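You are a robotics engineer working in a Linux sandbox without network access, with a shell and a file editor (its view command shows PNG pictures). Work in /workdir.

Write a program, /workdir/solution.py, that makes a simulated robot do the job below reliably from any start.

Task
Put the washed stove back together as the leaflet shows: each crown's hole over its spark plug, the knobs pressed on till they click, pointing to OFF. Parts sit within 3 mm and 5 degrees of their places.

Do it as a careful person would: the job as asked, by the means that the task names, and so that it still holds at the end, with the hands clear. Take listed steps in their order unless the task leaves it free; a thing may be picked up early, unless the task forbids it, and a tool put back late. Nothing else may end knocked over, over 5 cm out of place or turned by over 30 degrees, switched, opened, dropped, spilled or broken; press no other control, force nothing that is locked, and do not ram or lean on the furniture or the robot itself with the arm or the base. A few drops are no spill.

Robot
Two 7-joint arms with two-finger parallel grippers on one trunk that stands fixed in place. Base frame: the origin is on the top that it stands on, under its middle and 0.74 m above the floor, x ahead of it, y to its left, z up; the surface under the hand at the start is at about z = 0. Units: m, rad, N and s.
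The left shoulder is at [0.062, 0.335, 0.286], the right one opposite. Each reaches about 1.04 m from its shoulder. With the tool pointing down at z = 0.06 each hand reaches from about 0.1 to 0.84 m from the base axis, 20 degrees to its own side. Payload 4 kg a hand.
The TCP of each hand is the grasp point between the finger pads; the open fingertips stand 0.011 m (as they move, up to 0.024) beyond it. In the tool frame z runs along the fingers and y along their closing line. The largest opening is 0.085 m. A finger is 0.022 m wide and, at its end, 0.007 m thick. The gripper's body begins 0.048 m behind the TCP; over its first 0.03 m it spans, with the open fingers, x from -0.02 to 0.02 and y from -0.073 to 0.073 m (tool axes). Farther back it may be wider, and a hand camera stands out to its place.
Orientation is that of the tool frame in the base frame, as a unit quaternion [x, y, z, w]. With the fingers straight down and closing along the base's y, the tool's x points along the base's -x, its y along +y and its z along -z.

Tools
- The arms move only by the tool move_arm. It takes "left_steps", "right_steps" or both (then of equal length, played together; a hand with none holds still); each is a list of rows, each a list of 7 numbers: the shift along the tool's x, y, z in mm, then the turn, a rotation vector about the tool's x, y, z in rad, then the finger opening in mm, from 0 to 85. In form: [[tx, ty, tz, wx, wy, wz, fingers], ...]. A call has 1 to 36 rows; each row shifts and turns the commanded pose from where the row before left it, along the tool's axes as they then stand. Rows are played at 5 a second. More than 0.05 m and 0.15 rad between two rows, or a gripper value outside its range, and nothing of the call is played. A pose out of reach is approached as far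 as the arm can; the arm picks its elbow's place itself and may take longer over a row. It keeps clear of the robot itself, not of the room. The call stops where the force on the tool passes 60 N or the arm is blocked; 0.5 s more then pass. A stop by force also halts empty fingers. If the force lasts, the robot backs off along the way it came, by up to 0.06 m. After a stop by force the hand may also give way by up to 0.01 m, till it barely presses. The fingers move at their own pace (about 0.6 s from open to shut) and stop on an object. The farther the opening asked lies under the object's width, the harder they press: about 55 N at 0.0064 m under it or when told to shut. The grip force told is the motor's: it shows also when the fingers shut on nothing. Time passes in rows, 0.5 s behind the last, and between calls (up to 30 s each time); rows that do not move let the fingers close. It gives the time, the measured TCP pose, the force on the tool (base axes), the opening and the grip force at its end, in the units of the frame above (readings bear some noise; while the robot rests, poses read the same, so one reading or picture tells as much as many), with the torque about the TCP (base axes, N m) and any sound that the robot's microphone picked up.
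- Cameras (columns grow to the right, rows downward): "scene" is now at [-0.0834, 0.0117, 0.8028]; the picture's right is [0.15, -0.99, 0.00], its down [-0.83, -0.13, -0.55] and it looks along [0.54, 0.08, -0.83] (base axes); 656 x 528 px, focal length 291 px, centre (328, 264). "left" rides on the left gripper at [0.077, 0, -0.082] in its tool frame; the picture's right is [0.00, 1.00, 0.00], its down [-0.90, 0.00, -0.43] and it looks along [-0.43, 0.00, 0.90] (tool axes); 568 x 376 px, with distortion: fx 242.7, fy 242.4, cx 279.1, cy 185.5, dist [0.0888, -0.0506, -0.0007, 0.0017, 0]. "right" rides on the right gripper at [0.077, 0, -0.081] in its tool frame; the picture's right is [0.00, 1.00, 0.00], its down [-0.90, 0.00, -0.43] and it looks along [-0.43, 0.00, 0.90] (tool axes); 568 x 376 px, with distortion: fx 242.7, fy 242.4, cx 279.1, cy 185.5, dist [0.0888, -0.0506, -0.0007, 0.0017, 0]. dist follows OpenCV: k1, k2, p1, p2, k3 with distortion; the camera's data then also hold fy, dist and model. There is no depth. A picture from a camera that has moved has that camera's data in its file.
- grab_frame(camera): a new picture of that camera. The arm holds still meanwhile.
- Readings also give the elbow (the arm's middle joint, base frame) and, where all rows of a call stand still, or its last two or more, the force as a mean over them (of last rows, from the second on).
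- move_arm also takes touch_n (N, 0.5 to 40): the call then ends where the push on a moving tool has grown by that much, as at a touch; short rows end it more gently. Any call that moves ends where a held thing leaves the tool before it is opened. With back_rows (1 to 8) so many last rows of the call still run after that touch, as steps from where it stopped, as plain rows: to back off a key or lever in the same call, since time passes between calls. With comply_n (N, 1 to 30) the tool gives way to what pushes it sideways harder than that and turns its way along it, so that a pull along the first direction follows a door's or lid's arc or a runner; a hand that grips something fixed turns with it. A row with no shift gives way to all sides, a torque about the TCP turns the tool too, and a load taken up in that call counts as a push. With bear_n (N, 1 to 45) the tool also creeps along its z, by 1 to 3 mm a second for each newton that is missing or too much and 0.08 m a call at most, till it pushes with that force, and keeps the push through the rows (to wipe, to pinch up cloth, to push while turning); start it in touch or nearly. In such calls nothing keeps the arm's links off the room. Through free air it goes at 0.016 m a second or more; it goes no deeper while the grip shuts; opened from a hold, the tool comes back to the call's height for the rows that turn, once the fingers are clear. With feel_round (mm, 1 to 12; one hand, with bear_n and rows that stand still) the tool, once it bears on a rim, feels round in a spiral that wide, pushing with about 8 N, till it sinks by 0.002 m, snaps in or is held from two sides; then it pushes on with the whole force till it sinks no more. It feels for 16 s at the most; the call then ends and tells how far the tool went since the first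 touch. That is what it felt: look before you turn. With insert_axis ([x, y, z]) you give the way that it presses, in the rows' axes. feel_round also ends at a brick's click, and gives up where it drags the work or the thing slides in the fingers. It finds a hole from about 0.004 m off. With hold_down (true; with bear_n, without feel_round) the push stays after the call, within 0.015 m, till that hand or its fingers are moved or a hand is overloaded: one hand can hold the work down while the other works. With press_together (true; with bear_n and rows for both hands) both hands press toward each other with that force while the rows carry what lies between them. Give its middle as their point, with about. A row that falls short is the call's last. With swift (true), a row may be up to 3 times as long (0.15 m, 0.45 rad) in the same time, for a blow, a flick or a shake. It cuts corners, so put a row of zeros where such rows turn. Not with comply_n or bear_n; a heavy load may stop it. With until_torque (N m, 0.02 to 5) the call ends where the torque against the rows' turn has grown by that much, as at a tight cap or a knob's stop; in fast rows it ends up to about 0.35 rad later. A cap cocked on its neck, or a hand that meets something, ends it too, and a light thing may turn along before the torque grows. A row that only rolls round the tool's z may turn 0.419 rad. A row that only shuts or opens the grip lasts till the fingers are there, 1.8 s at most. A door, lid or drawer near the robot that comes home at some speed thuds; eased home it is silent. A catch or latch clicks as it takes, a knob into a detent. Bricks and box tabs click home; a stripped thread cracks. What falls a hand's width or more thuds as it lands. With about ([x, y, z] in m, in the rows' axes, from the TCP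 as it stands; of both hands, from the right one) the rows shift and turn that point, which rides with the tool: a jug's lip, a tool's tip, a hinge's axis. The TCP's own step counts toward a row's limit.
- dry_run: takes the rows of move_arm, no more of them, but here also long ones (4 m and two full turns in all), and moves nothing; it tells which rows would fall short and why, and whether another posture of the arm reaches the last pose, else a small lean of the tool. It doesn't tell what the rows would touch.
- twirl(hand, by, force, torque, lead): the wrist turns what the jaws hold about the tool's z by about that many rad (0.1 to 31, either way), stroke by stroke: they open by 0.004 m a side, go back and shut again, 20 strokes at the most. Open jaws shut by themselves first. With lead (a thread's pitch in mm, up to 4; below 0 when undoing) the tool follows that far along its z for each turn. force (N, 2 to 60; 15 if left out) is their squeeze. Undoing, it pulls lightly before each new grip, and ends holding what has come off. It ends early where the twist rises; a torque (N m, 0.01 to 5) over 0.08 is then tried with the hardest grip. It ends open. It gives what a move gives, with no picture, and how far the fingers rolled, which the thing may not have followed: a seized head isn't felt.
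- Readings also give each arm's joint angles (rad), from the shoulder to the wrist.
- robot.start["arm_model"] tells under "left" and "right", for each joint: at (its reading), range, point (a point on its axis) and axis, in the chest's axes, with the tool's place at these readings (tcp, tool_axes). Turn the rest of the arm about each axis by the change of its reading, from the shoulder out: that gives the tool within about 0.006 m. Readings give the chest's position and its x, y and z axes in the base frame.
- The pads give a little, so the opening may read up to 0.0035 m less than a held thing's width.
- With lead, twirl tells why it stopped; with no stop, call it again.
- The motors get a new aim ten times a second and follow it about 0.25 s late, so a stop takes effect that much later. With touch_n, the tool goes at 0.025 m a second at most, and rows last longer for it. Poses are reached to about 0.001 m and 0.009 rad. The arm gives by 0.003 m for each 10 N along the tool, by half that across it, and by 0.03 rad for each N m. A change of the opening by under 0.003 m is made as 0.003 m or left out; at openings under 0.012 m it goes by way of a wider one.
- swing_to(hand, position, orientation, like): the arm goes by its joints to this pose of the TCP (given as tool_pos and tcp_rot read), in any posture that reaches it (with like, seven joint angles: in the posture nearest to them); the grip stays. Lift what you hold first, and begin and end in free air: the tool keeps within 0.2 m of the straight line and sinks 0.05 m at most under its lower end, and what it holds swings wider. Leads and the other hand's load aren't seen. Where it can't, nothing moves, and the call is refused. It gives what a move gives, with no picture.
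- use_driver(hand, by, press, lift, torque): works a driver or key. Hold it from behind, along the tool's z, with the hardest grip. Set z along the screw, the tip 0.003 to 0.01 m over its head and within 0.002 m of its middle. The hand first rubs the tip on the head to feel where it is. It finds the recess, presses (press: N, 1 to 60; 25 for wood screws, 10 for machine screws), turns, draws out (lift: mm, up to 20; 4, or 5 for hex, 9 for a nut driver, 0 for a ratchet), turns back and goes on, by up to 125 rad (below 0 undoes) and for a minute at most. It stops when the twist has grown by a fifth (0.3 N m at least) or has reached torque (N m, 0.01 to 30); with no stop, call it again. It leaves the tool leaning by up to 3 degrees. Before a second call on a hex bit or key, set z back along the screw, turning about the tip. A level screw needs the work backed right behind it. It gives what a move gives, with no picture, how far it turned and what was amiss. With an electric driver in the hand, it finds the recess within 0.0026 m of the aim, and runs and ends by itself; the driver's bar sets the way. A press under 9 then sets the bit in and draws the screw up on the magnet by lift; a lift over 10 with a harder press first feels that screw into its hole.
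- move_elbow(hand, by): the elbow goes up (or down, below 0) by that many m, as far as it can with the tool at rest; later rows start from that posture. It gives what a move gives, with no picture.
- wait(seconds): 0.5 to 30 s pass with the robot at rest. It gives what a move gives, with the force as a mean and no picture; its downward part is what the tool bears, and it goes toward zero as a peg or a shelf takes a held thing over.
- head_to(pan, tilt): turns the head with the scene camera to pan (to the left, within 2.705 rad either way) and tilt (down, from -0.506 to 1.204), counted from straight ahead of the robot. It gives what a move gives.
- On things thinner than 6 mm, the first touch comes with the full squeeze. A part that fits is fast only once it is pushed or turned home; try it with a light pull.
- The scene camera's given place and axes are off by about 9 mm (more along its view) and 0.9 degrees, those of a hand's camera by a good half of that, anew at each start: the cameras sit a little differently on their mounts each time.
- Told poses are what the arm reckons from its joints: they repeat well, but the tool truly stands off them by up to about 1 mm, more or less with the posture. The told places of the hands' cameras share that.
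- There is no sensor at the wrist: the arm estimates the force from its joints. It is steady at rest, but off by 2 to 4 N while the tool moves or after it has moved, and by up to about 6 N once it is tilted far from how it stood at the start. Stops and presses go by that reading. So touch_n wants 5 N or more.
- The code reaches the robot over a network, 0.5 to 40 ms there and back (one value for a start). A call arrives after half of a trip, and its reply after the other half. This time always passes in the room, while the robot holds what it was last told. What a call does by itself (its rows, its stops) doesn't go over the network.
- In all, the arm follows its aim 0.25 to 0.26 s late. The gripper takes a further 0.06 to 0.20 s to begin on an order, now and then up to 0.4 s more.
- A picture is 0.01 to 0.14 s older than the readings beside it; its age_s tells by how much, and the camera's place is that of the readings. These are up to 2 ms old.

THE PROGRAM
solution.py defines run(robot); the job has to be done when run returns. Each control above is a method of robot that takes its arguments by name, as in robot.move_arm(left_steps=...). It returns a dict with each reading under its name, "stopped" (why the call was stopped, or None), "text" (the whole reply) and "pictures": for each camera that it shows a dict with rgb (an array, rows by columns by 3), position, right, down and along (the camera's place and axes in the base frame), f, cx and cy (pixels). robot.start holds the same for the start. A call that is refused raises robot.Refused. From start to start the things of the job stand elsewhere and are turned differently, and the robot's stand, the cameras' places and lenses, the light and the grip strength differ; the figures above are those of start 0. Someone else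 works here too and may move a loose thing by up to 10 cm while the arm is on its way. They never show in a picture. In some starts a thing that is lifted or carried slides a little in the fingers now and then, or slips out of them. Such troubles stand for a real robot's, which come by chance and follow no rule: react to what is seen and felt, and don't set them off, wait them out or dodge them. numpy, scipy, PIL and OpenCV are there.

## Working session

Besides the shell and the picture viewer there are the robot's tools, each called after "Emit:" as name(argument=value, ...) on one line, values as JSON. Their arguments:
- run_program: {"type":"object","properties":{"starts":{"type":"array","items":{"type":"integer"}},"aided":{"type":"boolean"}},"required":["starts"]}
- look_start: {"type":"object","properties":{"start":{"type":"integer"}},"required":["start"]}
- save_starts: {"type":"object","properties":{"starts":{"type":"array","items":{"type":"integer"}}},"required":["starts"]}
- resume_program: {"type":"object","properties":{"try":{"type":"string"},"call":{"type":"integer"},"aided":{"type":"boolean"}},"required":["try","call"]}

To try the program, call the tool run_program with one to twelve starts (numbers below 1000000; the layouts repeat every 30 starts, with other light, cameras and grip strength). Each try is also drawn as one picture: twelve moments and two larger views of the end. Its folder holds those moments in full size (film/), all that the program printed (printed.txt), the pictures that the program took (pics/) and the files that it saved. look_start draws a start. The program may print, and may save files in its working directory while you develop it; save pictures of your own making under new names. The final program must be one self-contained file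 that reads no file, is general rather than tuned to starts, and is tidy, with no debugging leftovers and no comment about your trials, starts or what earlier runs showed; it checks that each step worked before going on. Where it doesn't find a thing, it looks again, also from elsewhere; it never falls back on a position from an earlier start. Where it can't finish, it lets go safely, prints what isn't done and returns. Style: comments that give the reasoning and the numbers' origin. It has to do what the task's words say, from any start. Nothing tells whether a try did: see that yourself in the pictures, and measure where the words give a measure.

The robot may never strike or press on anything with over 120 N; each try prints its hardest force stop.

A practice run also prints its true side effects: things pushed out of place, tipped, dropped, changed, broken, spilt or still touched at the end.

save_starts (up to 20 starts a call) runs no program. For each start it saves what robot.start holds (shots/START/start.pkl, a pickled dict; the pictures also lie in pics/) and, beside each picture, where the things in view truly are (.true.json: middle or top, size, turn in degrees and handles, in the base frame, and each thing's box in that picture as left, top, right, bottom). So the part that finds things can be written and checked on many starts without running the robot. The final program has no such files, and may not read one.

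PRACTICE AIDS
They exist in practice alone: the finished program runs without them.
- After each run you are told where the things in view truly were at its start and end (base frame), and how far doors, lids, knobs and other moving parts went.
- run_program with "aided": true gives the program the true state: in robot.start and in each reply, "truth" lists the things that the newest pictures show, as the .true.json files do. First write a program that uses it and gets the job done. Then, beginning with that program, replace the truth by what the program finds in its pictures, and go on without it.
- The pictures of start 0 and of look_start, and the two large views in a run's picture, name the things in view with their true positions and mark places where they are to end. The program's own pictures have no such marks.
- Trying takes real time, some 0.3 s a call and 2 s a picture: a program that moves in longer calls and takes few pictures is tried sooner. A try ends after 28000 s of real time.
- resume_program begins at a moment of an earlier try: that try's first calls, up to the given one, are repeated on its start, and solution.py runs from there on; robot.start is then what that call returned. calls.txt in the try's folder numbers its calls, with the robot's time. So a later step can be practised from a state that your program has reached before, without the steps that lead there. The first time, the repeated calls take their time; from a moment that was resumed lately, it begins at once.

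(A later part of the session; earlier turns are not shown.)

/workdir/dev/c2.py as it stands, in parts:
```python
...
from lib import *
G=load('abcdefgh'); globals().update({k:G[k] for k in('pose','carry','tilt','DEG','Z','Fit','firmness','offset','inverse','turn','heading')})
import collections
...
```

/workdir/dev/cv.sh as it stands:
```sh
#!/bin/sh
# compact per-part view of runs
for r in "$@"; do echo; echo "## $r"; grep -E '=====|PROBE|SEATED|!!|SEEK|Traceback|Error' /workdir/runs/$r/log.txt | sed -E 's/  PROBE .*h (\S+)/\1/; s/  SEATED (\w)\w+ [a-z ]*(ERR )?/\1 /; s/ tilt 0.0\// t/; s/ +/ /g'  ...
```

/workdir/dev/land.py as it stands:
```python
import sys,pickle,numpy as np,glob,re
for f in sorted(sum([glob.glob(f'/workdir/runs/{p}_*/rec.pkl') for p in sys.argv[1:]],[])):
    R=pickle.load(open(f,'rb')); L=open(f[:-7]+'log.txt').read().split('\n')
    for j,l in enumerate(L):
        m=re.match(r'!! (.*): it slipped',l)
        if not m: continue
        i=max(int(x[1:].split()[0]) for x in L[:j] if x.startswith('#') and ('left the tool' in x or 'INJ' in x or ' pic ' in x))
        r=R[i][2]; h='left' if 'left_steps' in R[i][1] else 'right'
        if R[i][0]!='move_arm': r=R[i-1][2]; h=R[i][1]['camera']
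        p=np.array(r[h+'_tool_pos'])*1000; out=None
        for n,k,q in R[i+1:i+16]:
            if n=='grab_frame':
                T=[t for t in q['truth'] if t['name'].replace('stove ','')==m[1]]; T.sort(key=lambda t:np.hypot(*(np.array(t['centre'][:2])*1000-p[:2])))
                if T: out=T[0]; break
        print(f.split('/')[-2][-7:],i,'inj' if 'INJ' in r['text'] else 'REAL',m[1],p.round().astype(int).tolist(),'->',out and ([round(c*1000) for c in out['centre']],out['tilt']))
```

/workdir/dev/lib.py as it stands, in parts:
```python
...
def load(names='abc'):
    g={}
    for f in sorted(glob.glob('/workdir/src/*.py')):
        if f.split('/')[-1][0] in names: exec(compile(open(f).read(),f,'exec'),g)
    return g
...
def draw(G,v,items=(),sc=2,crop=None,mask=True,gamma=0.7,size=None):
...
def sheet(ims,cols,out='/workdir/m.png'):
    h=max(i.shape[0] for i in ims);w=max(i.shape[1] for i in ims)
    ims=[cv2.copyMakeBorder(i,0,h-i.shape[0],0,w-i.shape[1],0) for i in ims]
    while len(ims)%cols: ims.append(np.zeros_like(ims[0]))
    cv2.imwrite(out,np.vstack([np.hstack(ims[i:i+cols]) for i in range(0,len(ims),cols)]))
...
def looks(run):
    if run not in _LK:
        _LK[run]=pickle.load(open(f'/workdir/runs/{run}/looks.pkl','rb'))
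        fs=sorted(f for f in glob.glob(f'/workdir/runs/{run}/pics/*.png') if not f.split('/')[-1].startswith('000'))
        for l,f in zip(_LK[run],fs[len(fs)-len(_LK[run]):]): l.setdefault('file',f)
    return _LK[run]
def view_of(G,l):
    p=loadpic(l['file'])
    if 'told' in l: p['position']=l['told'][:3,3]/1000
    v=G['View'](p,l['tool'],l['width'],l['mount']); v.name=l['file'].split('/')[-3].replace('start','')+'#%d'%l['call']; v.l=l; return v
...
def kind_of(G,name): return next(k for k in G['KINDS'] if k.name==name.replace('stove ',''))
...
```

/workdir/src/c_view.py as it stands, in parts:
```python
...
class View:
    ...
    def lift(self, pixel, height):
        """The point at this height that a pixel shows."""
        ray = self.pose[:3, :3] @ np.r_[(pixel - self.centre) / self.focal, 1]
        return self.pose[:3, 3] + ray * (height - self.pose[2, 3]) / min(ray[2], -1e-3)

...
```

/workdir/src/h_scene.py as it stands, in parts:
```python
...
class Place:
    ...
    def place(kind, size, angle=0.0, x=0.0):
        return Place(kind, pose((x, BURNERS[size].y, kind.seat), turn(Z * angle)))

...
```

Emit:
run_program(starts=[61,63,66,69,72,76], aided=true)

```text
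start 61: the program did not end by itself; ended at 2380 s after 773 calls; force stops 0; side effects: none; picture: runs/016_start61/film.png
truly, at the start (base frame, m): table stove middle [0.377, 0.092, 0.045], turned -89.0 degrees; stove ring middle [0.285, 0.516, 0.019], turned -90.0 degrees; large stove crown middle [0.34, 0.384, 0.027], turned -15.0 degrees; centre stove cap middle [0.52, 0.365, 0.018], turned -90.0 degrees; large trivet middle [0.478, 0.574, 0.037], turned -49.0 degrees; small stove crown middle [0.229, -0.405, 0.011], turned 127.0 degrees; small stove cap middle [0.275, -0.19, 0.018], turned -90.0 degrees; small trivet middle [0.485, -0.2, 0.037], turned -105.0 degrees; medium stove crown middle [0.365, -0.275, 0.02], turned 60.0 degrees; medium stove cap middle [0.275, -0.28, 0.018], turned -90.0 degrees; medium trivet middle [0.492, -0.363, 0.037], turned -104.0 degrees; stove knob middle [0.15, 0.386, 0.014], turned -160.0 degrees; stove knob middle [0.159, -0.236, 0.014], turned -9.0 degrees; stove knob middle [0.341, -0.358, 0.022], turned 5.0 degrees; teal trivet board middle [0.385, -0.27, 0.009], turned -90.0 degrees; stove leaflet middle [0.64, 0.09, 0.133], turned -90.0 degrees
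truly, at the end (base frame, m): table stove middle [0.377, 0.092, 0.045], turned -89.0 degrees; stove ring middle [0.408, 0.212, 0.099], turned -149.0 degrees; large stove crown middle [0.407, 0.213, 0.092], turned -49.0 degrees; centre stove cap middle [0.407, 0.213, 0.112], turned -73.0 degrees; large trivet middle [0.478, 0.574, 0.037], turned -49.0 degrees; small stove cap middle [0.41, 0.082, 0.096], turned -110.0 degrees; small trivet middle [0.485, -0.2, 0.037], turned -105.0 degrees; medium stove cap middle [0.411, -0.041, 0.098], turned -60.0 degrees; medium trivet middle [0.498, -0.211, 0.064], turned -99.0 degrees; stove knob middle [0.15, 0.386, 0.014], turned -160.0 degrees; stove knob middle [0.159, -0.236, 0.014], turned -9.0 degrees; stove knob middle [0.341, -0.358, 0.022], turned 5.0 degrees; teal trivet board middle [0.385, -0.27, 0.009], turned -90.0 degrees; teal burner board middle [0.385, 0.45, 0.009], turned -90.0 degrees; towel middle [0.179, 0.796, 0.024], its own corners [[0.228, 0.734, 0.02], [0.117, 0.678, 0.004], [0.186, 0.742, 0.064], [0.291, 0.967, 0.001]], 24% lying open; yellow t-shirt middle [0.174, -0.6, 0.022], its own corners (two of the hem, then the upper outer ends) [[0.224, -0.576, 0.003], [0.169, -0.606, 0.002], [0.141, -0.538, 0.001], [0.217, -0.715, 0.001]], the middle of its top edge [0.128, -0.635, 0.002], 22% lying open
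centre cap: it slipped out of the fingers
centre cap: no grip reaches it
small cap: it slipped out of the fingers
small cap: it slipped out of the fingers
small cap: it slipped out of the fingers
small cap: it slipped out of the fingers
medium trivet: it slipped out of the fingers
medium trivet: it isn't to be seen
medium trivet: it isn't to be seen
medium trivet: it isn't to be seen

start 63: the program ran to its end; ended at 644 s after 315 calls; force stops 0; side effects: none; picture: runs/016_start63/film.png
truly, at the start (base frame, m): table stove middle [0.371, 0.095, 0.045], turned -87.0 degrees; stove ring middle [0.285, 0.516, 0.019], turned -90.0 degrees; large stove crown middle [0.34, 0.384, 0.027], turned -15.0 degrees; centre stove cap middle [0.52, 0.365, 0.018], turned -90.0 degrees; large trivet middle [0.476, 0.587, 0.036], turned -136.0 degrees; small stove crown middle [0.346, -0.178, 0.019], turned -16.0 degrees; small stove cap middle [0.267, -0.189, 0.018], turned -88.0 degrees; small trivet middle [0.478, -0.193, 0.037], turned -103.0 degrees; medium stove crown middle [0.36, -0.271, 0.02], turned 62.0 degrees; medium stove cap middle [0.27, -0.279, 0.018], turned -88.0 degrees; medium trivet middle [0.515, -0.355, 0.036], turned -60.0 degrees; stove knob middle [0.141, 0.375, 0.014], turned -147.0 degrees; stove knob middle [0.381, -0.367, 0.022], turned -102.0 degrees; stove knob middle [0.235, -0.37, 0.022], turned -72.0 degrees; stove leaflet middle [0.64, 0.096, 0.133], turned -90.0 degrees; teal trivet board middle [0.38, -0.266, 0.009], turned -88.0 degrees
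truly, at the end (base frame, m): table stove middle [0.371, 0.095, 0.045], turned -87.0 degrees; stove ring middle [0.395, 0.217, 0.099], turned -148.0 degrees; large stove crown middle [0.397, 0.217, 0.092], turned -46.0 degrees; centre stove cap middle [0.425, 0.242, 0.106], turned -166.0 degrees; large trivet middle [0.476, 0.587, 0.036], turned -136.0 degrees; small stove crown middle [0.404, 0.084, 0.084], turned 43.0 degrees; small stove cap middle [0.267, -0.189, 0.018], turned -88.0 degrees; small trivet middle [0.478, -0.193, 0.037], turned -103.0 degrees; medium stove crown middle [0.41, -0.037, 0.085], turned -17.0 degrees; medium stove cap middle [0.27, -0.279, 0.018], turned -88.0 degrees; medium trivet middle [0.515, -0.355, 0.036], turned -60.0 degrees; stove knob middle [0.141, 0.375, 0.014], turned -147.0 degrees; stove knob middle [0.381, -0.367, 0.022], turned -102.0 degrees; stove knob middle [0.235, -0.37, 0.022], turned -72.0 degrees; yellow t-shirt middle [0.174, -0.6, 0.022], its own corners (two of the hem, then the upper outer ends) [[0.224, -0.576, 0.003], [0.169, -0.606, 0.002], [0.141, -0.538, 0.001], [0.217, -0.715, 0.001]], the middle of its top edge [0.128, -0.635, 0.002], 22% lying open; teal burner board middle [0.385, 0.45, 0.009], turned -90.0 degrees
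centre cap: it slipped out of the fingers
centre cap: it isn't where it was
centre cap: no grip reaches it
centre cap: it doesn't go into its place
centre cap: it isn't where it was
centre cap: no grip reaches it
centre cap: no grip reaches it
centre cap: no grip reaches it
centre cap: no grip reaches it
centre cap: no grip reaches it
not in place: centre cap, small cap, medium cap, medium trivet, small trivet, large trivet, knob, knob, knob

start 66: the program ran to its end; ended at 595 s after 318 calls; force stops 0; side effects: none; picture: runs/016_start66/film.png
truly, at the start (base frame, m): table stove middle [0.356, 0.088, 0.045], turned -93.0 degrees; stove ring middle [0.269, 0.519, 0.019], turned -82.0 degrees; large stove crown middle [0.342, 0.396, 0.027], turned -7.0 degrees; centre stove cap middle [0.523, 0.403, 0.018], turned -82.0 degrees; large trivet middle [0.525, 0.574, 0.035], turned -103.0 degrees; small stove crown middle [0.365, -0.19, 0.019], turned -110.0 degrees; small stove cap middle [0.275, -0.19, 0.018], turned -90.0 degrees; small trivet middle [0.485, -0.2, 0.037], turned -105.0 degrees; medium stove crown middle [0.365, -0.275, 0.02], turned 60.0 degrees; medium stove cap middle [0.275, -0.28, 0.018], turned -90.0 degrees; medium trivet middle [0.496, -0.374, 0.037], turned 179.0 degrees; stove knob middle [0.227, 0.365, 0.022], turned -116.0 degrees; stove knob middle [0.376, -0.407, 0.018], turned -132.0 degrees; stove knob middle [0.235, -0.383, 0.022], turned 3.0 degrees; teal trivet board middle [0.385, -0.27, 0.009], turned -90.0 degrees; stove leaflet middle [0.64, 0.09, 0.133], turned -90.0 degrees
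truly, at the end (base frame, m): table stove middle [0.356, 0.088, 0.045], turned -93.0 degrees; stove ring middle [0.271, 0.478, 0.018], turned 0.0 degrees; large stove crown middle [0.395, 0.206, 0.092], turned -54.0 degrees; centre stove cap middle [0.523, 0.403, 0.018], turned -82.0 degrees; large trivet middle [0.525, 0.574, 0.035], turned -103.0 degrees; small stove crown middle [0.388, 0.074, 0.084], turned 37.0 degrees; small stove cap middle [0.275, -0.19, 0.018], turned -90.0 degrees; small trivet middle [0.485, -0.2, 0.037], turned -105.0 degrees; medium stove crown middle [0.382, -0.047, 0.085], turned -23.0 degrees; medium stove cap middle [0.275, -0.28, 0.018], turned -90.0 degrees; medium trivet middle [0.496, -0.374, 0.037], turned 179.0 degrees; stove knob middle [0.227, 0.365, 0.022], turned -116.0 degrees; stove knob middle [0.376, -0.408, 0.018], turned -132.0 degrees; stove knob middle [0.235, -0.383, 0.022], turned 3.0 degrees; yellow t-shirt middle [0.174, -0.6, 0.022], its own corners (two of the hem, then the upper outer ends) [[0.224, -0.576, 0.003], [0.169, -0.606, 0.002], [0.141, -0.538, 0.001], [0.217, -0.715, 0.001]], the middle of its top edge [0.128, -0.635, 0.002], 22% lying open; teal burner board middle [0.377, 0.468, 0.009], turned -82.0 degrees
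large crown: it slipped out of the fingers
ring: it slipped out of the fingers
ring: it has no recess underneath, so it must be upside down
ring: it slipped out of the fingers
ring: it slipped out of the fingers
ring: it slipped out of the fingers
ring: it has no recess underneath, so it must be upside down
ring: it has no recess underneath, so it must be upside down
not in place: ring, centre cap, small cap, medium cap, medium trivet, small trivet, large trivet, knob, knob, knob

start 69: the program ran to its end; ended at 948 s after 455 calls; force stops 0; side effects: none; picture: runs/016_start69/film.png
truly, at the start (base frame, m): table stove middle [0.367, 0.087, 0.045], turned -91.0 degrees; stove ring middle [0.283, 0.523, 0.019], turned -93.0 degrees; large stove crown middle [0.33, 0.388, 0.027], turned -18.0 degrees; centre stove cap middle [0.509, 0.358, 0.018], turned -93.0 degrees; large trivet middle [0.544, 0.532, 0.035], turned 143.0 degrees; small stove crown middle [0.365, -0.19, 0.019], turned -110.0 degrees; small stove cap middle [0.275, -0.19, 0.018], turned -90.0 degrees; small trivet middle [0.485, -0.2, 0.037], turned -105.0 degrees; medium stove crown middle [0.365, -0.275, 0.02], turned 60.0 degrees; medium stove cap middle [0.275, -0.28, 0.018], turned -90.0 degrees; medium trivet middle [0.468, -0.4, 0.037], turned -2.0 degrees; stove knob middle [0.235, 0.385, 0.022], turned -68.0 degrees; stove knob middle [0.368, -0.392, 0.022], turned 179.0 degrees; stove knob middle [0.288, -0.388, 0.022], turned -10.0 degrees; stove leaflet middle [0.64, 0.09, 0.133], turned -90.0 degrees; teal trivet board middle [0.385, -0.27, 0.009], turned -90.0 degrees
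truly, at the end (base frame, m): table stove middle [0.367, 0.087, 0.045], turned -91.0 degrees; stove ring middle [0.401, 0.207, 0.099], turned -155.0 degrees; large stove crown middle [0.401, 0.208, 0.092], turned -51.0 degrees; centre stove cap middle [0.402, 0.207, 0.112], turned 165.0 degrees; large trivet middle [0.544, 0.532, 0.035], turned 143.0 degrees; small stove crown middle [0.399, 0.075, 0.084], turned 39.0 degrees; small stove cap middle [0.4, 0.075, 0.096], turned -113.0 degrees; small trivet middle [0.412, -0.207, 0.05], turned 50.0 degrees; medium stove crown middle [0.397, -0.046, 0.085], turned -21.0 degrees; medium stove cap middle [0.397, -0.046, 0.098], turned -62.0 degrees; medium trivet middle [0.397, -0.047, 0.095], turned -1.0 degrees; stove knob middle [0.235, 0.385, 0.022], turned -68.0 degrees; stove knob middle [0.368, -0.392, 0.022], turned 179.0 degrees; stove knob middle [0.288, -0.388, 0.022], turned -10.0 degrees; yellow t-shirt middle [0.174, -0.6, 0.022], its own corners (two of the hem, then the upper outer ends) [[0.224, -0.576, 0.003], [0.169, -0.606, 0.002], [0.141, -0.538, 0.001], [0.217, -0.715, 0.001]], the middle of its top edge [0.128, -0.635, 0.002], 22% lying open; teal burner board middle [0.379, 0.451, 0.009], turned -93.0 degrees
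centre cap: it slipped out of the fingers
centre cap: it isn't where it was
centre cap: it isn't where it was
centre cap: no grip reaches it
centre cap: it isn't where it was
centre cap: it isn't where it was
centre cap: no grip reaches it
centre cap: no grip reaches it
small cap: it slipped out of the fingers
small cap: it slipped out of the fingers
small cap: it slipped out of the fingers
medium trivet: it slipped out of the fingers
medium trivet: it slipped out of the fingers
small trivet: it slipped out of the fingers
small trivet: no grip reaches it
small trivet: no grip reaches it
small trivet: no grip reaches it
small trivet: no grip reaches it
small trivet: no grip reaches it
small trivet: no grip reaches it
small trivet: no grip reaches it
small trivet: no grip reaches it
not in place: small trivet, large trivet, knob, knob, knob

start 72: the program ran to its end; ended at 3951 s after 1167 calls; force stops 0; side effects: none; picture: runs/016_start72/film.png
truly, at the start (base frame, m): table stove middle [0.374, 0.149, 0.045], turned -90.0 degrees; stove ring middle [0.289, 0.588, 0.019], turned -91.0 degrees; large stove crown middle [0.341, 0.455, 0.027], turned -16.0 degrees; centre stove cap middle [0.52, 0.432, 0.018], turned -91.0 degrees; large trivet middle [0.523, 0.606, 0.035], turned -156.0 degrees; small stove crown middle [0.365, -0.14, 0.019], turned -110.0 degrees; small stove cap middle [0.275, -0.14, 0.018], turned -90.0 degrees; small trivet middle [0.485, -0.15, 0.037], turned -105.0 degrees; medium stove crown middle [0.365, -0.225, 0.02], turned 60.0 degrees; medium stove cap middle [0.275, -0.23, 0.018], turned -90.0 degrees; medium trivet middle [0.498, -0.358, 0.035], turned -25.0 degrees; stove knob middle [0.246, 0.448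, 0.022], turned -66.0 degrees; stove knob middle [0.341, -0.352, 0.02], turned 144.0 degrees; stove knob middle [0.239, -0.296, 0.022], turned 108.0 degrees; stove leaflet middle [0.641, 0.153, 0.133], turned -89.0 degrees; teal trivet board middle [0.385, -0.22, 0.009], turned -90.0 degrees
truly, at the end (base frame, m): table stove middle [0.374, 0.149, 0.045], turned -90.0 degrees; stove ring middle [0.407, 0.27, 0.099], turned -152.0 degrees; large stove crown middle [0.406, 0.27, 0.092], turned -50.0 degrees; centre stove cap middle [0.406, 0.269, 0.112], turned 152.0 degrees; large trivet middle [0.523, 0.606, 0.035], turned -156.0 degrees; small stove cap middle [0.407, 0.138, 0.096], turned -78.0 degrees; small trivet middle [0.487, -0.149, 0.037], turned -103.0 degrees; medium stove cap middle [0.407, 0.016, 0.098], turned -76.0 degrees; medium trivet middle [0.486, -0.154, 0.046], turned -6.0 degrees; stove knob middle [0.246, 0.448, 0.022], turned -66.0 degrees; stove knob middle [0.341, -0.352, 0.02], turned 144.0 degrees; stove knob middle [0.239, -0.296, 0.022], turned 108.0 degrees; teal burner board middle [0.387, 0.52, 0.009], turned -91.0 degrees; yellow t-shirt middle [0.173, -0.55, 0.022], its own corners (two of the hem, then the upper outer ends) [[0.224, -0.526, 0.003], [0.169, -0.556, 0.002], [0.141, -0.488, 0.001], [0.217, -0.665, 0.001]], the middle of its top edge [0.128, -0.585, 0.002], 22% lying open; towel middle [0.179, 0.846, 0.024], its own corners [[0.228, 0.784, 0.02], [0.117, 0.728, 0.004], [0.186, 0.792, 0.064], [0.291, 1.017, 0.001]], 24% lying open; teal trivet board middle [0.385, -0.22, 0.009], turned -90.0 degrees
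small crown: the two looks at it disagree
centre cap: it slipped out of the fingers
small cap: it slipped out of the fingers
small cap: it slipped out of the fingers
small cap: it slipped out of the fingers
medium trivet: it slipped out of the fingers
medium trivet: it isn't to be seen
medium trivet: it isn't to be seen
medium trivet: it isn't to be seen
medium trivet: it isn't to be seen
medium trivet: it isn't to be seen
medium trivet: it isn't to be seen
medium trivet: it isn't to be seen
not in place: medium trivet, small trivet, large trivet, knob, knob, knob

start 76: the program ran to its end; ended at 485 s after 261 calls; force stops 0; side effects: none; picture: runs/016_start76/film.png
truly, at the start (base frame, m): table stove middle [0.369, 0.093, 0.045], turned -89.0 degrees; stove ring middle [0.309, 0.542, 0.019], turned -94.0 degrees; large stove crown middle [0.355, 0.407, 0.027], turned -19.0 degrees; centre stove cap middle [0.533, 0.375, 0.018], turned -94.0 degrees; large trivet middle [0.544, 0.5, 0.037], turned -13.0 degrees; small stove crown middle [0.21, -0.157, 0.011], turned 176.0 degrees; small stove cap middle [0.275, -0.19, 0.018], turned -90.0 degrees; small trivet middle [0.485, -0.2, 0.037], turned -105.0 degrees; medium stove crown middle [0.365, -0.275, 0.02], turned 60.0 degrees; medium stove cap middle [0.275, -0.28, 0.018], turned -90.0 degrees; medium trivet middle [0.482, -0.33, 0.037], turned -70.0 degrees; stove knob middle [0.178, 0.406, 0.014], turned -124.0 degrees; stove knob middle [0.37, -0.206, 0.022], turned -180.0 degrees; stove knob middle [0.294, -0.408, 0.018], turned 170.0 degrees; teal trivet board middle [0.385, -0.27, 0.009], turned -90.0 degrees; stove leaflet middle [0.638, 0.097, 0.133], turned -91.0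 degrees
truly, at the end (base frame, m): table stove middle [0.369, 0.093, 0.045], turned -89.0 degrees; stove ring middle [0.396, 0.212, 0.101], turned 110.0 degrees; large stove crown middle [0.398, 0.213, 0.092], turned -49.0 degrees; centre stove cap middle [0.381, 0.189, 0.105], turned 2.0 degrees; large trivet middle [0.544, 0.5, 0.037], turned -13.0 degrees; small stove crown middle [0.401, 0.081, 0.084], turned 41.0 degrees; small stove cap middle [0.276, -0.19, 0.018], turned -90.0 degrees; small trivet middle [0.486, -0.2, 0.037], turned -105.0 degrees; medium stove crown middle [0.404, -0.039, 0.085], turned -19.0 degrees; medium stove cap middle [0.276, -0.28, 0.018], turned -90.0 degrees; medium trivet middle [0.483, -0.33, 0.037], turned -70.0 degrees; stove knob middle [0.178, 0.406, 0.014], turned -124.0 degrees; stove knob middle [0.371, -0.206, 0.022], turned -180.0 degrees; stove knob middle [0.294, -0.408, 0.018], turned 169.0 degrees; yellow t-shirt middle [0.174, -0.6, 0.022], its own corners (two of the hem, then the upper outer ends) [[0.224, -0.576, 0.003], [0.169, -0.606, 0.002], [0.141, -0.538, 0.001], [0.217, -0.715, 0.001]], the middle of its top edge [0.128, -0.635, 0.002], 22% lying open; teal burner board middle [0.404, 0.469, 0.009], turned -94.0 degrees
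large crown: it slipped out of the fingers
ring: it slipped out of the fingers
ring: no grip reaches it
centre cap: it slipped out of the fingers
centre cap: no grip reaches it
centre cap: no grip reaches it
centre cap: it slipped out of the fingers
centre cap: it slipped out of the fingers
ring: it has been shifted
ring: the fingers met something on the way down
ring: no grip reaches it
ring: no grip reaches it
ring: no grip reaches it
ring: no grip reaches it
ring: no grip reaches it
ring: no grip reaches it
ring: no grip reaches it
not in place: ring, centre cap, small cap, medium cap, medium trivet, small trivet, large trivet, knob, knob, knob
```

```bash
cd /workdir
free -g | head -2; dmesg 2>/dev/null | tail -3; python3 dev/land.py 016; W=420 dev/cv.sh 016_start63 016_start66 | grep -vE '^ (medium|small|large) crown t[0-9.]+ -?[0-9.]+ T' | sed -E "s/'//g"
```

```text
               total        used        free      shared  buff/cache   available
Mem:               3           0           3           0           0           3
start61 99 inj centre cap [406, 214, 160] -> ([440, 240, 106], 0)
start61 161 inj small cap [303, -153, 141] -> ([275, -194, 18], 0)
start61 182 inj small cap [409, 81, 140] -> ([402, 40, 84], 35)
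start61 201 REAL small cap [365, 37, 132] -> ([392, 35, 72], 7)
start61 228 inj small cap [403, 64, 144] -> ([399, 44, 84], 36)
start61 287 inj medium trivet [447, -196, 183] -> ([498, -211, 64], 31)
start63 99 inj centre cap [411, 225, 161] -> ([425, 238, 106], 0)
start66 72 REAL large crown [342, 396, 132] -> ([341, 396, 27], 0)
start66 100 inj ring [379, 193, 151] -> ([397, 370, 12], 180)
start66 175 inj ring [307, 493, 152] -> ([285, 488, 18], 173)
start66 190 inj ring [276, 527, 137] -> ([281, 513, 19], 180)
start66 205 inj ring [387, 386, 149] -> ([377, 388, 12], 180)
start69 99 inj centre cap [409, 214, 161] -> ([431, 215, 106], 0)
start69 220 inj small cap [302, -154, 140] -> ([274, -190, 18], 0)
start69 242 inj small cap [402, 73, 142] -> ([398, 34, 84], 35)
start69 276 inj small cap [357, 59, 143] -> ([313, 39, 69], 0)
start69 325 inj medium trivet [432, -200, 182] -> ([462, -248, 42], 5)
start69 345 inj medium trivet [369, -73, 178] -> ([403, -66, 98], 3)
start69 390 inj small trivet [441, -92, 206] -> ([503, -269, 37], 180)
start72 115 inj centre cap [415, 276, 161] -> ([436, 294, 106], 0)
start72 160 inj small cap [314, -108, 144] -> ([277, -140, 18], 0)
start72 183 inj small cap [407, 137, 140] -> ([400, 100, 84], 36)
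start72 215 inj small cap [366, 122, 142] -> ([317, 96, 69], 0)
start72 267 inj medium trivet [455, -157, 183] -> ([486, -154, 46], 0)
start76 72 REAL large crown [355, 406, 131] -> ([355, 407, 27], 0)
start76 102 inj ring [411, 280, 151] -> ([403, 396, 12], 180)
start76 141 inj centre cap [518, 344, 164] -> ([381, 313, 3], 180)
start76 182 inj centre cap [399, 213, 164] -> ([391, 178, 106], 174)
start76 205 inj centre cap [396, 189, 161] -> ([380, 186, 106], 180)

## 016_start63

 ring t131.2 1.82 -0.28 T [-1.1 0.5 -0.1] dh 0.0 t0 
 centre cap t155.0 !! centre cap: it slipped out of the fingers  SEEK centre cap [409.1 225.4 94.3] -> [] TRUE [425. 238. 106.] h-176.0 t0 
 AUDIT t216.0 T [-0.8 0.5 -0.1] dh -0.0 t0 T [-0.1 0.6 -1. ] dh -0.1 t0 T [-0. 0.8 -1. ] dh -0.1 t0 
 centre cap t225.1  SEEK centre cap [409.1 225.4 94.3] -> [] TRUE [425. 238. 106.] h-176.0 t0 !! centre cap: it isnt where it was 
 centre cap t264.6  SEEK centre cap [409.1 225.4 94.3] -> [] TRUE [425. 238. 106.] h-176.0 t0 !! centre cap: no grip reaches it 
 centre cap t315.8  SEEK centre cap [409.1 225.4 94.3] -> [([423.4 237.7 96.4 h1.6 t12.5], np.float64(0.57), ERR [-2.3 -0.5 -6.4] dh 0.0 tilt 12.5/0)] TRUE [425. 238. 106.] h-176.0 t0 !! centre cap: it doesnt go into its place  SEEK centre cap [423.3 238.7 101.3] -> [] TRUE [425. 242. 106.] h-166.0 t0 
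 AUDIT t406.6 T [ 1.9 -0.5 -0.1] dh 0.0 t0 T [-0.1 0.7 -1. ] dh 0.0 t0 T [ 0.3 0.9 -1. ] dh 0.0 t0 
 centre cap t429.4  SEEK centre cap [423.3 238.7 101.3] -> [([424.8 241.8 101.0 h-0.9 t6.4], np.float64(0.56), ERR [-0.5 -0.1 -1.7] dh 0.0 tilt 6.4/0)] TRUE [425. 242. 106.] h-166.0 t0 !! centre cap: it isnt where it was 
 centre cap t449.0  SEEK centre cap [423.3 238.7 101.3] -> [] TRUE [425. 242. 106.] h-166.0 t0 !! centre cap: no grip reaches it 
 centre cap t491.9  SEEK centre cap [423.3 238.7 101.3] -> [] TRUE [425. 242. 106.] h-166.0 t0 !! centre cap: no grip reaches it 
 centre cap t535.7  SEEK centre cap [423.3 238.7 101.3] -> [] TRUE [425. 242. 106.] h-166.0 t0 !! centre cap: no grip reaches it 
 centre cap t576.0  SEEK centre cap [423.3 238.7 101.3] -> [] TRUE [425. 242. 106.] h-166.0 t0 !! centre cap: no grip reaches it 
 centre cap t615.7  SEEK centre cap [423.3 238.7 101.3] -> [] TRUE [425. 242. 106.] h-166.0 t0 !! centre cap: no grip reaches it !! not in place: centre cap, small cap, medium cap, medium trivet, small trivet, large trivet, knob, knob, knob 

## 016_start66

 large crown t117.7 !! large crown: it slipped out of the fingers 
 large crown t131.0  SEEK large crown [341.9 396.4 0. ] -> [([341.6 395.9 7.8 h0.1 t1.5], np.float64(0.79), ERR [ 0.5 0.4 -0.2] dh 10.1 tilt 1.5/0)] TRUE [341. 396. 27.] h-10.0 t0 1.35 T [ 0.4 -0.8 -0.8] dh 0.1 t0 
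 ring t157.8 !! ring: it slipped out of the fingers  SEEK ring [399.3 231.8 94.5] -> [([398.1 370.2 8.7 h4.8 t0.9], np.float64(0.89), ERR [1.1 0.2 0.7] dh -0.0 tilt 0.9/180)] TRUE [397. 370. 12.] h135.0 t180 
 AUDIT t179.7 T [-0.6 0.2 -0.8] dh 0.1 t0 T [-0.4 0.4 -1. ] dh 0.1 t0 T [-0.5 0.5 -1. ] dh 0.1 t0 
 ring t189.4 2.17 1.87 1.87 2.17 1.67 1.87 1.87 1.77 1.87 1.67 1.87 1.97 1.77 2.07 !! ring: it has no recess underneath, so it must be upside down  SEEK ring [397.6 370.9 0. ] -> [([397.9 371.5 8.6 h0.1 t0.6], np.float64(0.98), ERR [0.9 1.6 0.6] dh 0.0 tilt 0.6/180)] TRUE [397. 370. 12.] h135.0 t180 
 AUDIT t256.8 T [-0.6 0.2 -0.8] dh 1.1 t0 T [-0.4 0.4 -1. ] dh 0.1 t0 T [-0.5 0.5 -1. ] dh 0.1 t0 
 ring t266.3 
 ring t291.4  SEEK ring [270.3 522.3 62.3] -> [([284.8 483.5 14.1 h1.6 t5.5], np.float64(0.98), ERR [-0.1 2.1 0.1] dh 0.0 tilt 5.5/174)] TRUE [285. 481. 18.] h-26.0 t174 !! ring: it slipped out of the fingers 
 ring t316.3  SEEK ring [314.8 454. 0. ] -> [([285.3 489.4 14.8 h-0.6 t7.5], np.float64(0.96), ERR [0.4 0.9 0.7] dh -0.0 tilt 7.5/173)] TRUE [285. 488. 18.] h-24.0 t173 !! ring: it slipped out of the fingers 
 ring t338.1  SEEK ring [286. 489.6 0. ] -> [([281.1 514.0 15.8 h0.0 t0.3], np.float64(0.98), ERR [0.1 1. 0.8] dh 0.0 tilt 0.3/180)] TRUE [281. 513. 19.] h-24.0 t180 !! ring: it slipped out of the fingers 
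 ring t362.7  SEEK ring [391.1 343.6 0. ] -> [([378.3 389.0 8.5 h-4.1 t0.8], np.float64(0.99), ERR [1.3 1. 0.5] dh 0.0 tilt 0.8/180)] TRUE [377. 388. 12.] h-55.0 t180 1.92 2.02 2.12 1.92 2.22 2.22 1.72 2.12 1.82 2.02 2.12 1.82 1.82 1.92 !! ring: it has no recess underneath, so it must be upside down  SEEK ring [378.3 389.1 0. ] -> [([378.8 389.8 8.8 h-0.0 t0.4], np.float64(0.98), ERR [0.9 0.8 0.8] dh 0.0 tilt 
 AUDIT t442.6 T [-0.6 0.2 -0.8] dh 2.1 t0 T [-0.4 0.4 -1. ] dh 0.1 t0 T [-0.5 0.5 -1. ] dh 0.1 t0 
 ring t451.1 
 ring t476.8  SEEK ring [270.3 522.3 62.3] -> [([278.9 478.7 14.4 h0.2 t5.4], np.float64(0.96), ERR [-0.1 1.3 1.3] dh 0.0 tilt 5.4/174)] TRUE [279. 477. 17.] h129.0 t174 1.83 2.13 1.93 1.73 1.73 1.83 1.93 1.73 1.83 1.63 1.73 1.63 1.63 1.53 !! ring: it has no recess underneath, so it must be upside down  SEEK ring [280.9 477.8 0. ] -> [([280.7 477.0 14.1 h-0.9 t5.7], np.float64(0.96), ERR [0.8 0.6 1.1] dh -0.0 
 AUDIT t556.4 T [-0.6 0.2 -0.8] dh 1.1 t0 T [-0.4 0.4 -1. ] dh 0.1 t0 T [-0.5 0.5 -1. ] dh 0.1 t0 
 ring t566.0 !! not in place: ring, centre cap, small cap, medium cap, medium trivet, small trivet, large trivet, knob, knob, knob 
```

```bash
cd /workdir; cat > dev/sv.py <<'EOF'
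"""sv.py run name first last [n]: crops of the looks between two calls round a part's true place."""
from lib import *
G=load('abcdefgh'); ims=[]; a=sys.argv[1:]
while a:
    run,name,lo,hi,n=a[:5]; a=a[5:]; k=kind_of(G,name); got=0
    for l in looks(run):
        if int(lo)<=l['call']<=int(hi) and got<int(n):
            T=[t for t in l['truth'] if t['name'].replace('stove ','')==name]
            if not T: continue
            v=view_of(G,l); c=v.lift(v.centre,50); T.sort(key=lambda t:np.hypot(*(np.array(t['centre'][:2])*1000-c[:2])))
            v.name+=' %s t%d'%(l['stack'][0][:6],T[0]['tilt']); got+=1
            ims.append(draw(G,v,[],crop=(np.array(T[0]['centre'])*1000,max(k.radius*1.6,50)),size=250,gamma=.55,mask=False))
sheet(ims,6)
EOF
cd dev; python3 sv.py 016_start63 "centre cap" 100 200 6  016_start69 "centre cap" 100 200 3 016_start76 "centre cap" 206 300 3 016_start61 "medium trivet" 288 320 3 016_start72 "medium trivet" 268 300 3 016_start69 "small trivet" 391 460 6; grep -h "LOOSE" ../runs/016_start63/log.txt | grep -o "\*\?centre cap \[[^;]*" | uniq -c | tail -22 | tr '\n' ';'
```

```text
      1 *centre cap [521, 368, 18] 0.92 t11;      1 *centre cap [519, 367, 16] 0.92 t10;      6 centre cap [519, 367, 16] 0.92 t10;      1 *centre cap [520, 365, 15] 0.92 t9;      1 *centre cap [-35, -67, 5] 0.57 t19;      1 centre cap [-35, -67, 5] 0.57 t19;      1 *centre cap [241, 313, 14] 0.62;      1 *centre cap [-25, -61, 14] 0.60 t14;      1 *centre cap [424, 237, 97] 0.65 t12;      1 *centre cap [267, -127, 14] 0.52 t20;      1 centre cap [267, -127, 14] 0.52 t20;      1 *centre cap [-37, -67, 4] 0.55 t19;      1 *centre cap [268, -126, 14] 0.54 t20;      1 *centre cap [269, -127, 14] 0.66 t20;      1 *centre cap [269, -129, 14] 0.59 t16;      1 *centre cap [243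, 305, 14] 0.85 t26;
```

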